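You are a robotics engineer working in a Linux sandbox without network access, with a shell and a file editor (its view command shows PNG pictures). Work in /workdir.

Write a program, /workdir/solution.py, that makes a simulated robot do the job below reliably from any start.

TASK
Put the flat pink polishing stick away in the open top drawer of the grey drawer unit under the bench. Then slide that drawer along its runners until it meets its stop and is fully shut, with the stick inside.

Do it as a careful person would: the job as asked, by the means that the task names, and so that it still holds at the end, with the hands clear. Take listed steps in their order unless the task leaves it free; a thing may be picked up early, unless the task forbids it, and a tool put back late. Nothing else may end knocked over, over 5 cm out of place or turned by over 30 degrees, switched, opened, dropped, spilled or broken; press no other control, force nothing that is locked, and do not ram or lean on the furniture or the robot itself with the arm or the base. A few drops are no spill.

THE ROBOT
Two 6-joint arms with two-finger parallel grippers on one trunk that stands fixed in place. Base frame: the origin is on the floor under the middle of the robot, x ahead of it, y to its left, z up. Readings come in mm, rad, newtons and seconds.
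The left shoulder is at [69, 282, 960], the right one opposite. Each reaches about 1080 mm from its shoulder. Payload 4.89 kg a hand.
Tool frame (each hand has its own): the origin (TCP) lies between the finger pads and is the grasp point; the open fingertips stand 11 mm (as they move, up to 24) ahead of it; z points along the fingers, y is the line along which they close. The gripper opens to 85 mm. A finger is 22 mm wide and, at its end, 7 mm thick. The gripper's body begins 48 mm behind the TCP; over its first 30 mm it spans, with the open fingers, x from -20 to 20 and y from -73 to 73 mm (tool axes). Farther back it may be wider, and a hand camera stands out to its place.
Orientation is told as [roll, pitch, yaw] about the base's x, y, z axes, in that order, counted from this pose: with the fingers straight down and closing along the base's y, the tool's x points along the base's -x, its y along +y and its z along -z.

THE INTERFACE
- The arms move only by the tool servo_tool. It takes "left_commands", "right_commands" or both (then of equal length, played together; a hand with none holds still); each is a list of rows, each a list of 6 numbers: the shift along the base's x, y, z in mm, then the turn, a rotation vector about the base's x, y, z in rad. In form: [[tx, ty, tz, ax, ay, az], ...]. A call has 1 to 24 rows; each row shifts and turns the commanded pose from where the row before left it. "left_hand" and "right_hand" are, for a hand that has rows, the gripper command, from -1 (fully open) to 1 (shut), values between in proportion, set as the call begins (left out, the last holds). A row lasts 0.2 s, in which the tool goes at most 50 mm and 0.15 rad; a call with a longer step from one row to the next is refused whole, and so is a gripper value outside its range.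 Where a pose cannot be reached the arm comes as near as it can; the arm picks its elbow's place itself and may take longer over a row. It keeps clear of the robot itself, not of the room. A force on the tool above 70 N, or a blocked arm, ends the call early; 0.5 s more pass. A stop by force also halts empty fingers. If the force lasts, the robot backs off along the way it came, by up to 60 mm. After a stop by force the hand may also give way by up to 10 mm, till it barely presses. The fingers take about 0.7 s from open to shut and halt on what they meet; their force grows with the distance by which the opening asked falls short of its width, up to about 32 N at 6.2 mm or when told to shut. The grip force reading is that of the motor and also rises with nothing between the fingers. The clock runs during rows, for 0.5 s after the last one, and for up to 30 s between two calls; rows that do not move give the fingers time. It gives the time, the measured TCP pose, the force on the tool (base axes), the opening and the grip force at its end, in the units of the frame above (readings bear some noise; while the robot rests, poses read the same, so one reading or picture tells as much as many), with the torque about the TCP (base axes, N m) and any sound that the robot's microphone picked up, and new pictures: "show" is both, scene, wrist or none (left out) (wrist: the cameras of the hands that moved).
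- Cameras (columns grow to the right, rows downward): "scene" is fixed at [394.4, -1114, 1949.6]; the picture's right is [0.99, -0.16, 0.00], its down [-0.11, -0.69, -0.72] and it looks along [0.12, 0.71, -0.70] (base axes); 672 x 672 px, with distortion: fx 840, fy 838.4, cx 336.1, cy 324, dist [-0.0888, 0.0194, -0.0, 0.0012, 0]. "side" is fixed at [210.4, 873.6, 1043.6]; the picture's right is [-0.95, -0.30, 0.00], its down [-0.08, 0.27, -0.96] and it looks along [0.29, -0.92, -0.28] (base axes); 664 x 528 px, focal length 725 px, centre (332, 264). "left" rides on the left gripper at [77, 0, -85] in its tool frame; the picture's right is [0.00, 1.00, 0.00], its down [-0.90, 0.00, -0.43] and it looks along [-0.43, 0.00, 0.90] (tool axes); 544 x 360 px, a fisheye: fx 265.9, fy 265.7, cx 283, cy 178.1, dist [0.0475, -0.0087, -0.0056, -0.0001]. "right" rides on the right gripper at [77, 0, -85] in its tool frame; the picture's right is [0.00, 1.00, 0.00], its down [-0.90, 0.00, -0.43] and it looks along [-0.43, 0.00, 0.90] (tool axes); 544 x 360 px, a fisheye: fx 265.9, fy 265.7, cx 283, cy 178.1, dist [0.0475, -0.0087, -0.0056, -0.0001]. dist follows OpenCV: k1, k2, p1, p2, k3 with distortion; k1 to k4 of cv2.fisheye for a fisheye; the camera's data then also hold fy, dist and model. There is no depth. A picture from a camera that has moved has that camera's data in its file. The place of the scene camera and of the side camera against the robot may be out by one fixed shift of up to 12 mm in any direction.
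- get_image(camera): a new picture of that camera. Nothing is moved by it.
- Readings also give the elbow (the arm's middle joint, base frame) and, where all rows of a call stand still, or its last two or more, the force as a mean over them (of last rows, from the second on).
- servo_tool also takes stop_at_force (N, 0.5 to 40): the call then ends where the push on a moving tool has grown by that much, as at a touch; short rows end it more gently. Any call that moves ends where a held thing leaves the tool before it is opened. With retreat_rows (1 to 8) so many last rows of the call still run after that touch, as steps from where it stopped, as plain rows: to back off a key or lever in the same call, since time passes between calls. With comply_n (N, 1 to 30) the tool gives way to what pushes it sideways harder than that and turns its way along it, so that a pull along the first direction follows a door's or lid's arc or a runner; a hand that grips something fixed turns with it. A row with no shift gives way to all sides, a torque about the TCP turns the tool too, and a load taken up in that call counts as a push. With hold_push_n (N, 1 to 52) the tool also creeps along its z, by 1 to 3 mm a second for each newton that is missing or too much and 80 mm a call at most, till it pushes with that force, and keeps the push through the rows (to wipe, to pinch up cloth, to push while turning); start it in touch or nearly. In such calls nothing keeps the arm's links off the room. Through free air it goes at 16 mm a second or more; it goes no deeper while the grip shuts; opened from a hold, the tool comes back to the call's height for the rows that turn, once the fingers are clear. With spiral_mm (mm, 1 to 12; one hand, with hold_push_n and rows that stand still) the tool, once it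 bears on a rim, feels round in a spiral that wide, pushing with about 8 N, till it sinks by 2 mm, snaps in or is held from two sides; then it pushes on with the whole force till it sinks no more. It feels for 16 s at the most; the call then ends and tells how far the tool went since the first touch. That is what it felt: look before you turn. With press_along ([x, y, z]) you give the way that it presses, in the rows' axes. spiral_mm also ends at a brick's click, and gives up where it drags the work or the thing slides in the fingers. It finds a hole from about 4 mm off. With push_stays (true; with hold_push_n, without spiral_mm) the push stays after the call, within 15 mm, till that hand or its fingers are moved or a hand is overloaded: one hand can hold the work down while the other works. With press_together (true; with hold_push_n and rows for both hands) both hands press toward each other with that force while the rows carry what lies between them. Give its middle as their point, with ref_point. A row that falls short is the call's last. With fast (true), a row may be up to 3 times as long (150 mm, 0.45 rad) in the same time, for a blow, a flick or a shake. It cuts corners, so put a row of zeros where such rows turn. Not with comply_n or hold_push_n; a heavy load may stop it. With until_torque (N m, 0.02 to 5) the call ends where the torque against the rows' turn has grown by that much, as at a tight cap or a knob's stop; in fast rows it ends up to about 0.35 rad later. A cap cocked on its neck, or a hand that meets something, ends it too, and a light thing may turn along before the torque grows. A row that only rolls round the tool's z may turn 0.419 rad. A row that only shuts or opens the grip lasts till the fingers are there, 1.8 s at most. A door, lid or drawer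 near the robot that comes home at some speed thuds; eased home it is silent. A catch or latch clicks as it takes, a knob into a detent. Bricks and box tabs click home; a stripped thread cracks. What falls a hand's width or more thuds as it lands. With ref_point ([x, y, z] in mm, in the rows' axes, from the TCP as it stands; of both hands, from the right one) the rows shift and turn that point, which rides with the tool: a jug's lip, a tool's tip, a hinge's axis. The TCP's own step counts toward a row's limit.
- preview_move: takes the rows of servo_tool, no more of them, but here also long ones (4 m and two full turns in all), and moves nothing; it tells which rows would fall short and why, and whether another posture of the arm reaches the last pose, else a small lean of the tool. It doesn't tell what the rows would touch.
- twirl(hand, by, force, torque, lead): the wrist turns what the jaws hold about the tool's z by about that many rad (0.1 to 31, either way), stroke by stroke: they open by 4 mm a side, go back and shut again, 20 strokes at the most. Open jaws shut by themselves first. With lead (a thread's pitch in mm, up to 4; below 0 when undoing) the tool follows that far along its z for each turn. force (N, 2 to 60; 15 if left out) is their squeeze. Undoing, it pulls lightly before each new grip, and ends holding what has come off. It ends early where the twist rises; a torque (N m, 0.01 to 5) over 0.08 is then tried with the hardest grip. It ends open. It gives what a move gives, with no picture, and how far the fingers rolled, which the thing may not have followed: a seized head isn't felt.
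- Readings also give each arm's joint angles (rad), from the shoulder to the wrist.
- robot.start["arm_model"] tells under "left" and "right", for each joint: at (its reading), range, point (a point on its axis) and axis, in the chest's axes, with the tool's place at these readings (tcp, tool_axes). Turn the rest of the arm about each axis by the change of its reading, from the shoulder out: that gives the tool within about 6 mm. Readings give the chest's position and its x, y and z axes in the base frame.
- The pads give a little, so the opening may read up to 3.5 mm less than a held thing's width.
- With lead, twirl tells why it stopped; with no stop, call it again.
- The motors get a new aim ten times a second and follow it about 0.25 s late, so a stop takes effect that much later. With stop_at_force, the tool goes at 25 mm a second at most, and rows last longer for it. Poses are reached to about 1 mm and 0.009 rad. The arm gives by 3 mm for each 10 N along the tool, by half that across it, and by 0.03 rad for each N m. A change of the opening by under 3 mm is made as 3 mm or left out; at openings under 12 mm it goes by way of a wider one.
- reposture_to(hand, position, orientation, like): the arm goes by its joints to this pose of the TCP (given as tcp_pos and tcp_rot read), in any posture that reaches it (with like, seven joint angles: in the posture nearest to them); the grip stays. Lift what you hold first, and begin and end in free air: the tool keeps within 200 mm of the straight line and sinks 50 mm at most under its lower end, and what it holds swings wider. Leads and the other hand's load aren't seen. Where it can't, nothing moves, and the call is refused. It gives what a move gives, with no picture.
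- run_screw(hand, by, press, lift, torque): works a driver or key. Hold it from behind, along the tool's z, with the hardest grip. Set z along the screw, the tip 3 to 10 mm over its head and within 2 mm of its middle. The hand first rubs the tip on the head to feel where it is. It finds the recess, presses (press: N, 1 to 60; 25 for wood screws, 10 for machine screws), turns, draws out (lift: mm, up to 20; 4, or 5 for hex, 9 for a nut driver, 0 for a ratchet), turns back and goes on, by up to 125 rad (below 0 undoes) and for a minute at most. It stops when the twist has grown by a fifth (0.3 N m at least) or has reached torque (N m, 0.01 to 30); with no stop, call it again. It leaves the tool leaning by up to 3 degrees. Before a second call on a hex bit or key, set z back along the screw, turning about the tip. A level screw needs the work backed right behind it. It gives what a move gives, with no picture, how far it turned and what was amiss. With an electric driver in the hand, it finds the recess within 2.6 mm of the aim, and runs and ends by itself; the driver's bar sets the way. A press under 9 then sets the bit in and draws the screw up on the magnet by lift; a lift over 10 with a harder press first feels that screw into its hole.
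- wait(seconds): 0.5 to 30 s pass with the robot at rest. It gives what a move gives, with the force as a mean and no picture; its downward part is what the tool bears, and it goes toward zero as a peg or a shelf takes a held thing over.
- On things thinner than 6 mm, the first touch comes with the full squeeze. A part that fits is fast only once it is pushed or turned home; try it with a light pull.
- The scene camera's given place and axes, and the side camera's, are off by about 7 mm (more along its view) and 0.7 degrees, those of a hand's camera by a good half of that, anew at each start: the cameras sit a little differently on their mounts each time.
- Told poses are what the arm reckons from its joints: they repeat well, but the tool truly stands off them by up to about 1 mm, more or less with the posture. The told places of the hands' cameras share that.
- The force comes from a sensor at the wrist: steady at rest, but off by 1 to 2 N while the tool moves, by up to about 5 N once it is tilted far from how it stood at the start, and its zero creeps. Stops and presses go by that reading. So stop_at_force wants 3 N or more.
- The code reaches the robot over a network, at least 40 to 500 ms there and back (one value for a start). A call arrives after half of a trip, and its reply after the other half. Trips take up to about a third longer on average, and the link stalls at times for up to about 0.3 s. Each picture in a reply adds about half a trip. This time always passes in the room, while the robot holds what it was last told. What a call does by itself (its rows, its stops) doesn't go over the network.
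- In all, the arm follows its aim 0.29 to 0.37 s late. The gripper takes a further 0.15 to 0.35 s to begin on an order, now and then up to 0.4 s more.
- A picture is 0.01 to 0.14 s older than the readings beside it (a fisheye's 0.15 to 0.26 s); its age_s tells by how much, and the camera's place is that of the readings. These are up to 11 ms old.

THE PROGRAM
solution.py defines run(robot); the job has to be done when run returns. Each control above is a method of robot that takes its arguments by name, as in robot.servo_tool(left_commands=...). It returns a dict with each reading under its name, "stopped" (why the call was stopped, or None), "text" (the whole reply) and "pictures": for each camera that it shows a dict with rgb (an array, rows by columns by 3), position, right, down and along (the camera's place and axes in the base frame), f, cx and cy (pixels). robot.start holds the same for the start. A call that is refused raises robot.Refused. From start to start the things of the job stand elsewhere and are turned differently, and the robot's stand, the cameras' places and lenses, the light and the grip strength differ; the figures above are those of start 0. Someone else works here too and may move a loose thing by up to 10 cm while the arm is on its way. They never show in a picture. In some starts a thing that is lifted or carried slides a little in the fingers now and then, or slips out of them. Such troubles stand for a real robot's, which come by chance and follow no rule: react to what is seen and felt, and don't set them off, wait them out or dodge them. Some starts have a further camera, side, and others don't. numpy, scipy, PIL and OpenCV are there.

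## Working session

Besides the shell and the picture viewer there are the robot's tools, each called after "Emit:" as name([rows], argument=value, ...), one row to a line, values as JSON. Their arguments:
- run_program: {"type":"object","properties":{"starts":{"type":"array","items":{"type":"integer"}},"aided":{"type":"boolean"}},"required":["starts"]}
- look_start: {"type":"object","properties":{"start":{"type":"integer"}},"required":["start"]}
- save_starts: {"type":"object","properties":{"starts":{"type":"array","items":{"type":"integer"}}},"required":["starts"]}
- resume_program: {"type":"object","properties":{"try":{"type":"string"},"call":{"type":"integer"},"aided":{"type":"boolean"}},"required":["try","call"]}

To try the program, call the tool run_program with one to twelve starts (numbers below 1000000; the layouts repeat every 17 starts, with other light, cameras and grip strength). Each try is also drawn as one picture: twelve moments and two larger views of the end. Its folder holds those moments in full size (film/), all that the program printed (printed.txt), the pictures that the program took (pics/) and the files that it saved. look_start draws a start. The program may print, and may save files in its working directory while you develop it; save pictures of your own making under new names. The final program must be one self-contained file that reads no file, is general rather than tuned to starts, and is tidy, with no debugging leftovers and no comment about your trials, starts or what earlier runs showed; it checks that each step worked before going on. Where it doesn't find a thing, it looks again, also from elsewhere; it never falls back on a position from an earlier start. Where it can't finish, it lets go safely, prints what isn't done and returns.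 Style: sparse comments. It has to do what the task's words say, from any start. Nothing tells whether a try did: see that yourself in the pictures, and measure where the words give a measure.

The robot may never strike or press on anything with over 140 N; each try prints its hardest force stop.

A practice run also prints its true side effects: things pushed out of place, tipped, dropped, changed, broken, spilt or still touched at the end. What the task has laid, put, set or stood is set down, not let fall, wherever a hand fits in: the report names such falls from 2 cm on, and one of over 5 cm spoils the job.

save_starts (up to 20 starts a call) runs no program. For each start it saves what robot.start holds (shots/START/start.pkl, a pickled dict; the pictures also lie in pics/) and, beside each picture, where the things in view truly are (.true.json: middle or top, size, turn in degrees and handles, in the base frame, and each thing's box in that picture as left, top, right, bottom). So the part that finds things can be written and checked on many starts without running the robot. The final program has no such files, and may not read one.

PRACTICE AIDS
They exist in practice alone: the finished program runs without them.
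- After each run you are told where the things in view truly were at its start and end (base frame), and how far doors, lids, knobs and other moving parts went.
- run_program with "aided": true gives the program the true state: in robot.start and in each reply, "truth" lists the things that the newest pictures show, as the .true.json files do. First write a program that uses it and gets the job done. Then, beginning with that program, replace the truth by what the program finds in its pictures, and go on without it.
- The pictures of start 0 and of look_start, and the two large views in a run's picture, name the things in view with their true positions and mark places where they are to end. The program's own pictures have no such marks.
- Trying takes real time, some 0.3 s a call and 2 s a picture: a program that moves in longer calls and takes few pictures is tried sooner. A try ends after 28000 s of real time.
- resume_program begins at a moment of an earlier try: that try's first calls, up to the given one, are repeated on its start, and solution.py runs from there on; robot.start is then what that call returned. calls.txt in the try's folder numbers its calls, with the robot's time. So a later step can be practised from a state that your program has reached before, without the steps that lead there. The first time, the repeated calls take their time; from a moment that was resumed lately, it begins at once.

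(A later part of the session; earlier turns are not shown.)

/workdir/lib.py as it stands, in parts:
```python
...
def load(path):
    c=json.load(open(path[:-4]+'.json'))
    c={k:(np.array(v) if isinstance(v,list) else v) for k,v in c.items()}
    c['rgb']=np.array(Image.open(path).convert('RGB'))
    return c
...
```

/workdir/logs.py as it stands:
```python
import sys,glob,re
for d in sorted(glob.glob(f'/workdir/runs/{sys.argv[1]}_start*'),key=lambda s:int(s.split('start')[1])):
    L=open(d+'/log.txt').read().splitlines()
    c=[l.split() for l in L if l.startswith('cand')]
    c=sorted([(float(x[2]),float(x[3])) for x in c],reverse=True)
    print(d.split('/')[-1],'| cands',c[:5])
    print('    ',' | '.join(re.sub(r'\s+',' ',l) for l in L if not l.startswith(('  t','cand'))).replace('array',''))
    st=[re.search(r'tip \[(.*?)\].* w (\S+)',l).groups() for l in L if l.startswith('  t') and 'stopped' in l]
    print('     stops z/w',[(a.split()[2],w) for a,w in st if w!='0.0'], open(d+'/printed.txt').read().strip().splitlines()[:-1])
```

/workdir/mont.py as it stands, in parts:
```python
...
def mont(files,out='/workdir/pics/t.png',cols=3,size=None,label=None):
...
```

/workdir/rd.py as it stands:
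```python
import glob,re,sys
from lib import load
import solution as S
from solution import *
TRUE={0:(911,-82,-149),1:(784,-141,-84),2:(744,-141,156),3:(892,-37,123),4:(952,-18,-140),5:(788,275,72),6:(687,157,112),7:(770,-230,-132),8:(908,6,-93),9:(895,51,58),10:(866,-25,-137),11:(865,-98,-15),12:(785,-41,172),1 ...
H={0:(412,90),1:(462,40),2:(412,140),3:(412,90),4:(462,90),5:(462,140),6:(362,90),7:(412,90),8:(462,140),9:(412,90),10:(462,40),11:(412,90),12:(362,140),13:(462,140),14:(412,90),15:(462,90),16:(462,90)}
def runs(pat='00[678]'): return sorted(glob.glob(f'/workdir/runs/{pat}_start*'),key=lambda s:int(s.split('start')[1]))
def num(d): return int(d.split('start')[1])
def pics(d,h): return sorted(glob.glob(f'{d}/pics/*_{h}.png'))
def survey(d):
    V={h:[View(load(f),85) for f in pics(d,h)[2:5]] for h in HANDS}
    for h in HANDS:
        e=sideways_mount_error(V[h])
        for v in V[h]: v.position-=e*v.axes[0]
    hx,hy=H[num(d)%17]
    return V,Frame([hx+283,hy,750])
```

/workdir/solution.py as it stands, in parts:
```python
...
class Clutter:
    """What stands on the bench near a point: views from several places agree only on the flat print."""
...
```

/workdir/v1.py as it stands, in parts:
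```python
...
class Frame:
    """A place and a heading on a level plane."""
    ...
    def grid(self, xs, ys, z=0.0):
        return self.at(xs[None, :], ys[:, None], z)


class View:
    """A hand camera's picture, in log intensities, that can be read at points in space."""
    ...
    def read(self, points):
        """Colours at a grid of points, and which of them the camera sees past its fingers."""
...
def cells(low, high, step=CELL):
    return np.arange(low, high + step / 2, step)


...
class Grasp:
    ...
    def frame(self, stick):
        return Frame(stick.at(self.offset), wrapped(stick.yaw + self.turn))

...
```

```bash
cd /workdir && cp solution.py v2.py; python logs.py 009 | sed 's/Looking again: a move was stopped[^]]*got\./STOP/g' | cut -c1-900; for n in 50 101 107; do echo == $n; grep -E 'stopped' runs/009_start$n/log.txt | cut -c1-100; done
```

```text
009_start33 | cands [(0.86, 0.99), (0.77, 1.0), (0.61, 1.0), (0.33, 0.0), (0.29, 0.0)]
     drawer [497.25 85.4 750. ] 0.0 248.0 | grasp right [-84. 12.] -30.0 4.44 | hover [0.61] | hover [ 890.4 -163.7 750. ] 276.5 | hover [0.66] | hover [ 889.5 -163.4 750. ] 275.5 | in drawer [(0.45, ([699., 83., 490.]), 356)] | push 12 8.9 | push 22 8.9
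     stops z/w [('753.7', '40.0'), ('497.1', '25.6')] []
009_start50 | cands [(0.91, 1.0), (0.91, 0.87), (0.91, 0.87), (0.91, 0.86), (0.9, 1.0)]
     drawer [503.45 90.65 750. ] 0.0 250.0 | grasp right [-84. 12.] -7.5 4.61 | hover [0.73] | hover [ 889.7 -173.1 750. ] 274.5 | hover [0.66] | hover [ 890.2 -172.9 750. ] 274.5 | grasp right [-84. 12.] -22.5 4.94 | hover [0.71] | hover [ 890.2 -173. 750. ] 275.5 | hover [0.69] | hover [ 890.2 -173. 750. ] 274.5 | grasp right [-84. 12.] -37.5 4.43 | hover [0.67] | hover [ 890.7 -172.9 750. ] 275.5 | hover [0.72] | hover [ 889.7 -173. 750. ] 274.0 | grasp right [-84. 12.] -37.5 5.41 | hover [0.71] | hover [ 890.2 -173. 750. ] 275.5 | hover [0.67] | hover [ 890.4 -175. 750. ] 275.0 | grasp right [-84. 12.] 0.0 6.11 | hover [0.7] | hover [ 889.7 -173.1 750. ] 274.5 | hover [0.69] | hover [ 890.2 -172.9 750. ] 274.5 | grasp right [96. 18.] 7.5 6.72 | hover [0.89] | hover [ 890.7 -165.1 750. ] 275.0 | hover [0.92] | hover [ 891.7 -164.9 750. ] 276.0 | grasp right [-84. 12.] -15.0 6.85 | hov
     stops z/w [('769.2', '40.3'), ('765.2', '39.6'), ('762.', '40.0'), ('761.5', '39.2'), ('769.', '40.0'), ('770.1', '39.6'), ('764.4', '40.0'), ('754.3', '40.0'), ('507.1', '25.6'), ('497.6', '25.6')] ["STOP", 'Looking again: a finger came down on something.']
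009_start101 | cands [(0.83, 0.82), (0.8, 0.94), (0.78, 1.0), (0.78, 0.6), (0.78, 0.44)]
     drawer [493.45 87.4 750. ] 0.0 248.0 | grasp right [-88. 12.] -7.5 5.03 | hover [0.71] | hover [ 889.1 -162.5 750. ] 274.5 | hover [0.75] | hover [ 889.7 -162.4 750. ] 275.5 | grasp right [-88. 12.] 0.0 5.06 | hover [0.72] | hover [ 889.1 -162.5 750. ] 274.5 | hover [0.76] | hover [ 889.7 -162.4 750. ] 276.5 | grasp right [-84. 18.] -30.0 4.79 | hover [0.71] | hover [ 888.7 -161. 750. ] 274.5 | hover [0.72] | hover [ 889.7 -162.9 750. ] 276.0 | in drawer [(0.44, ([705., 86., 490.]), 356)] | push 12 11.7 | push 22 11.8
     stops z/w [('762.4', '40.0'), ('766.9', '40.5'), ('754.6', '40.0'), ('497.2', '25.7')] ['Looking again: a finger came down on something.', "STOP"]
009_start102 | cands [(0.84, 1.0), (0.75, 1.0), (0.41, 1.0), (0.32, 1.0), (0.32, 0.0)]
     drawer [450.8 87.85 750. ] 0.0 248.0 | grasp right [28. 24.] -7.5 3.38 | hover [0.77] | hover [906.4 -86.2 750. ] 211.0 | hover [0.78] | hover [908.7 -86.1 750. ] 211.0 | in drawer [(0.81, ([635., 84., 490.]), 176)] | push 12 4.4 | push 22 4.5
     stops z/w [('754.7', '40.0'), ('497.3', '25.2')] []
009_start103 | cands [(0.92, 1.0), (0.9, 1.0), (0.73, 1.0), (0.29, 0.0), (0.27, 0.32)]
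     drawer [500.75 32.8 750. ] 0.0 240.0 | grasp right [-84. 12.] -30.0 3.16 | hover [0.63] | hover [ 779.3 -134.5 750. ] 274.5 | hover [0.58] | hover [ 779.1 -134.5 750. ] 274.5 | in drawer [(0.37, ([707., 33., 490.]), 0)] | push 12 13.4 | push 22 13.5
     stops z/w [('753.5', '40.3'), ('496.9', '25.5')] []
009_start104 | cands [(0.5, 1.0), (0.37, 1.0), (0.28, 0.58), (0.25, 0.0), (0.25, 0.0)]
     drawer [449.15 140.5 750. ] 0.0 250.0 | grasp right [-24. 12.] 0.0 1.87 | hover [0.6] | hover [ 748.6 -141.8 750. ] 153.5 | in drawer [(0.78, ([623., 138., 490.]), 180)] | push 12 4.7 | push 22 4.7
     stops z/w [('753.5', '39.7'), ('496.1', '25.1')] []
009_start105 | cands [(0.89, 1.0), (0.83, 0.44), (0.77, 0.53), (0.71, 0.56), (0.67, 1.0)]
     drawer [450.45 91.1 750. ] 0.0 250.0 | grasp left [-56. 36.] -22.5 3.92 | hover [0.76] | hover [892.9 -39. 750. ] 123.0 | in drawer [(0.77, ([638., 91., 490.]), 176)] | push 12 3.2 | push 22 3.1
     stops z/w [('757.9', '40.3'), ('503.4', '25.1'), ('502.6', '25.1'), ('502.7', '25.1')] []
009_start106 | cands [(0.86, 1.0), (0.81, 1.0), (0.5, 1.0), (0.43, 1.0), (0.35, 0.21)]
     drawer [498.7 86.5 750. ] 0.0 252.0 | grasp right [40. 36.] 0.0 2.86 | hover [0.83] | hover [946.5 -21. 750. ] 216.5 | hover [0.85] | hover [946.2 -20.6 750. ] 217.5 | in drawer [(0.49, ([709., 84., 490.]), 180)] | push 12 2.8 | push 22 2.8
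     stops z/w [('757.4', '39.7'), ('500.1', '24.8'), ('500.1', '24.8'), ('500.', '24.8')] []
009_start107 | cands [(0.8, 1.0), (0.79, 1.0), (0.62, 1.0), (0.61, 1.0), (0.58, 1.0)]
     drawer [491.25 136.7 750. ] 0.0 250.0 | grasp left [72. 12.] 15.0 2.61 | hover [0.62] | hover [789.7 272. 750. ] 69.5 | grasp left [72. 12.] 0.0 2.19 | hover [0.58] | hover [786.8 270.9 750. ] 75.5 | hover [0.6] | hover [789.1 270.1 750. ] 69.0 | hover [0.64] | hover [788.7 270.2 750. ] 69.5 | in drawer [(0.76, ([665., 135., 490.]), 0)] | push 12 12.6 | push 22 12.6
     stops z/w [('774.1', '40.0'), ('753.6', '40.0'), ('496.3', '24.9')] ["STOP"]
009_start108 | cands [(0.85, 1.0), (0.65, 1.0), (0.6, 1.0), (0.37, 0.0), (0.36, 0.11)]
     drawer [397.6 85.9 750. ] 0.0 248.0 | grasp left [-68. 12.] 0.0 2.36 | hover [0.75] | hover [684. 159. 750.] 114.0 | hover [0.67] | hover [682.8 160.9 750. ] 113.5 | in drawer [(0.72, ([575., 83., 490.]), 176)] | push 12 8.2 | push 22 8.3
     stops z/w [('754.', '40.0'), ('498.3', '24.8')] []
009_start109 | cands [(0.83, 1.0), (0.68, 1.0), (0.6, 1.0), (0.25, 0.39), (0.24, 0.0)]
     drawer [455.25 85.35 750. ] 0.0 250.0 | grasp right [44. 12.] 15.0 2.34 | hover [0.92] | hover [ 767.8 -233.5 750. ] 228.5 | hover [0.93] | hover [ 767. -235.4 750. ] 229.0 | in drawer [(0.53, ([645., 83., 490.]), 176)] | push 12 -1.3 | push 22 -1.3
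     stops z/w [('754.', '40.0'), ('496.5', '24.4')] []
009_start110 | cands [(0.9, 0.94), (0.66, 0.87), (0.56, 0.94), (0.34, 0.71), (0.33, 1.0)]
     drawer [499.55 136.85 750. ] 0.0 246.0 | grasp right [84. 24.] 7.5 3.88 | hover [0.71] | hover [907.2 3.8 750. ] 265.0 | in drawer [(0.5, ([702., 137., 490.]), 180)] | push 12 8.5 | push 22 8.4
     stops z/w [('755.9', '40.0'), ('501.7', '24.8'), ('499.1', '24.8')] []
== 50
  t54.8 right tip [ 889.5 -161.6  769.2] rot [  0. -12. -85.] F [0.7, 0.3, 1.0] w 40.3 4 stopped in 
  t111.8 right tip [ 887.8 -146.8  765.2] rot [ -0. -12. -85.] F [-0.2, -0.1, 0.6] w 39.6 4 stopped 
  t170.9 right tip [ 886.3 -134.1  762. ] rot [  0. -12. -86.] F [0.2, 0.0, 0.7] w 40.0 4 stopped in
  t226.6 right tip [ 886.5 -135.6  761.5] rot [ -0. -12. -85.] F [-1.9, -0.8, -0.7] w 39.2 4 stopped
  t282.2 right tip [ 889.5 -168.6  769. ] rot [  0. -12. -86.] F [0.1, 0.2, 1.7] w 40.0 4 stopped in
  t337.3 right tip [ 892.  -177.2  770.1] rot [ -0. -18.  96.] F [-1.6, 0.3, 0.6] w 39.6 4 stopped i
  t393.1 right tip [ 888.1 -155.4  764.4] rot [ -0. -12. -85.] F [-1.8, -0.6, 0.1] w 40.0 4 stopped 
  t452.1 right tip [ 886.2 -134.9  754.3] rot [ -0. -12. -85.] F [-0.2, 0.9, 1.8] w 40.0 4 stopped i
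  t480.2 right tip [676.9  91.5 507.1] rot [  0. -12.  -0.] F [0.1, 0.3, 0.4] w 25.6 4 stopped in ro
  t483.4 right tip [675.7  90.8 497.6] rot [  0. -12.  -0.] F [0.0, 0.0, 0.9] w 25.6 12 stopped in r
  t518.3 right tip [488.8  90.5 548.4] rot [  0. -10.   0.] F [-0.2, 0.2, -0.4] w 0.0 4 stopped in r
  t543.6 right tip [789.7  90.8 548.4] rot [  0. -40.  -0.] F [-0.3, 0.4, -0.4] w 0.0 12 stopped in 
  t546.2 right tip [789.6  90.8 548.4] rot [ -0. -40.  -0.] F [-0.1, 0.3, 0.0] w 0.0 22 stopped in r
== 101
  t48.2 right tip [ 888.  -152.6  762.4] rot [ -0. -12. -85.] F [-2.6, -0.3, -0.3] w 40.0 4 stopped 
  t97.5 right tip [ 888.2 -159.4  766.9] rot [ -0. -12. -83.] F [-1.7, 0.4, -0.2] w 40.5 4 stopped i
  t145.1 right tip [ 886.3 -132.7  754.6] rot [  0. -18. -84.] F [-0.6, 0.7, 0.0] w 40.0 4 stopped i
  t171.1 right tip [677.3  87.6 497.2] rot [ -0. -18.   0.] F [0.5, -0.4, 0.9] w 25.7 4 stopped in r
  t225.8 right tip [789.2  87.3 550.8] rot [ -0. -40.   0.] F [-1.0, -1.7, 0.3] w 0.0 12 stopped in 
  t227.9 right tip [789.2  87.5 551.1] rot [ -0. -40.   0.] F [-0.9, -1.5, 0.2] w 0.0 22 stopped in 
== 107
  t43.8 left tip [794.3 282.3 774.1] rot [ -1. -12.  70.] F [-0.4, -0.4, 0.1] w 40.0 4 stopped in ro
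  t99.7 left tip [788.9 270.9 753.6] rot [  0. -12.  70.] F [-0.3, -0.9, 1.1] w 40.0 4 stopped in ro
  t124.8 left tip [664.8 136.2 496.3] rot [ -0. -12.  -0.] F [0.2, -0.4, 0.8] w 24.9 4 stopped in ro
  t186.4 right tip [789.8 136.2 549.5] rot [ -0. -40.   0.] F [1.1, 0.3, 0.9] w 0.0 12 stopped in ro
  t188.5 right tip [789.8 136.4 549.5] rot [  0. -40.  -0.] F [-0.1, 0.0, 1.0] w 0.0 22 stopped in r
```

```bash
cd /workdir && cat > t4.py <<'EOF'
from rd import *; from mont import mont
ims=[]
for d,h in (('runs/009_start50','right'),('runs/009_start101','right'),('runs/009_start33','right'),('runs/009_start107','left')):
    V,B=survey(d); t=TRUE[num(d)%17]; st=Frame([t[0],t[1],750],np.radians(t[2]))
    r=Clutter(V[h],st.origin,B); sp=cells(-190,190); row=[]
    for v in V[h]:
        col,seen=v.read(r.frame.grid(sp,sp)); row.append((np.clip(np.exp(col)-12,0,255)*seen[...,None]).astype(np.uint8))
    row.append(np.dstack([r.taken*255]*3).astype(np.uint8))
    row=[cv2.resize(i[45:-46,45:-46],None,fx=2.6,fy=2.6,interpolation=cv2.INTER_NEAREST) for i in row]
    hv=View(load(pics(d,h)[5]),42)
    col,seen=hv.read(r.frame.grid(cells(-100,99.3,1/1.3),cells(-100,99.3,1/1.3),0)); row.append((np.clip(np.exp(col)-12,0,255)).astype(np.uint8))
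    ims+=row
mont(ims,cols=5)
EOF
python t4.py
```

```text
(no output)
```

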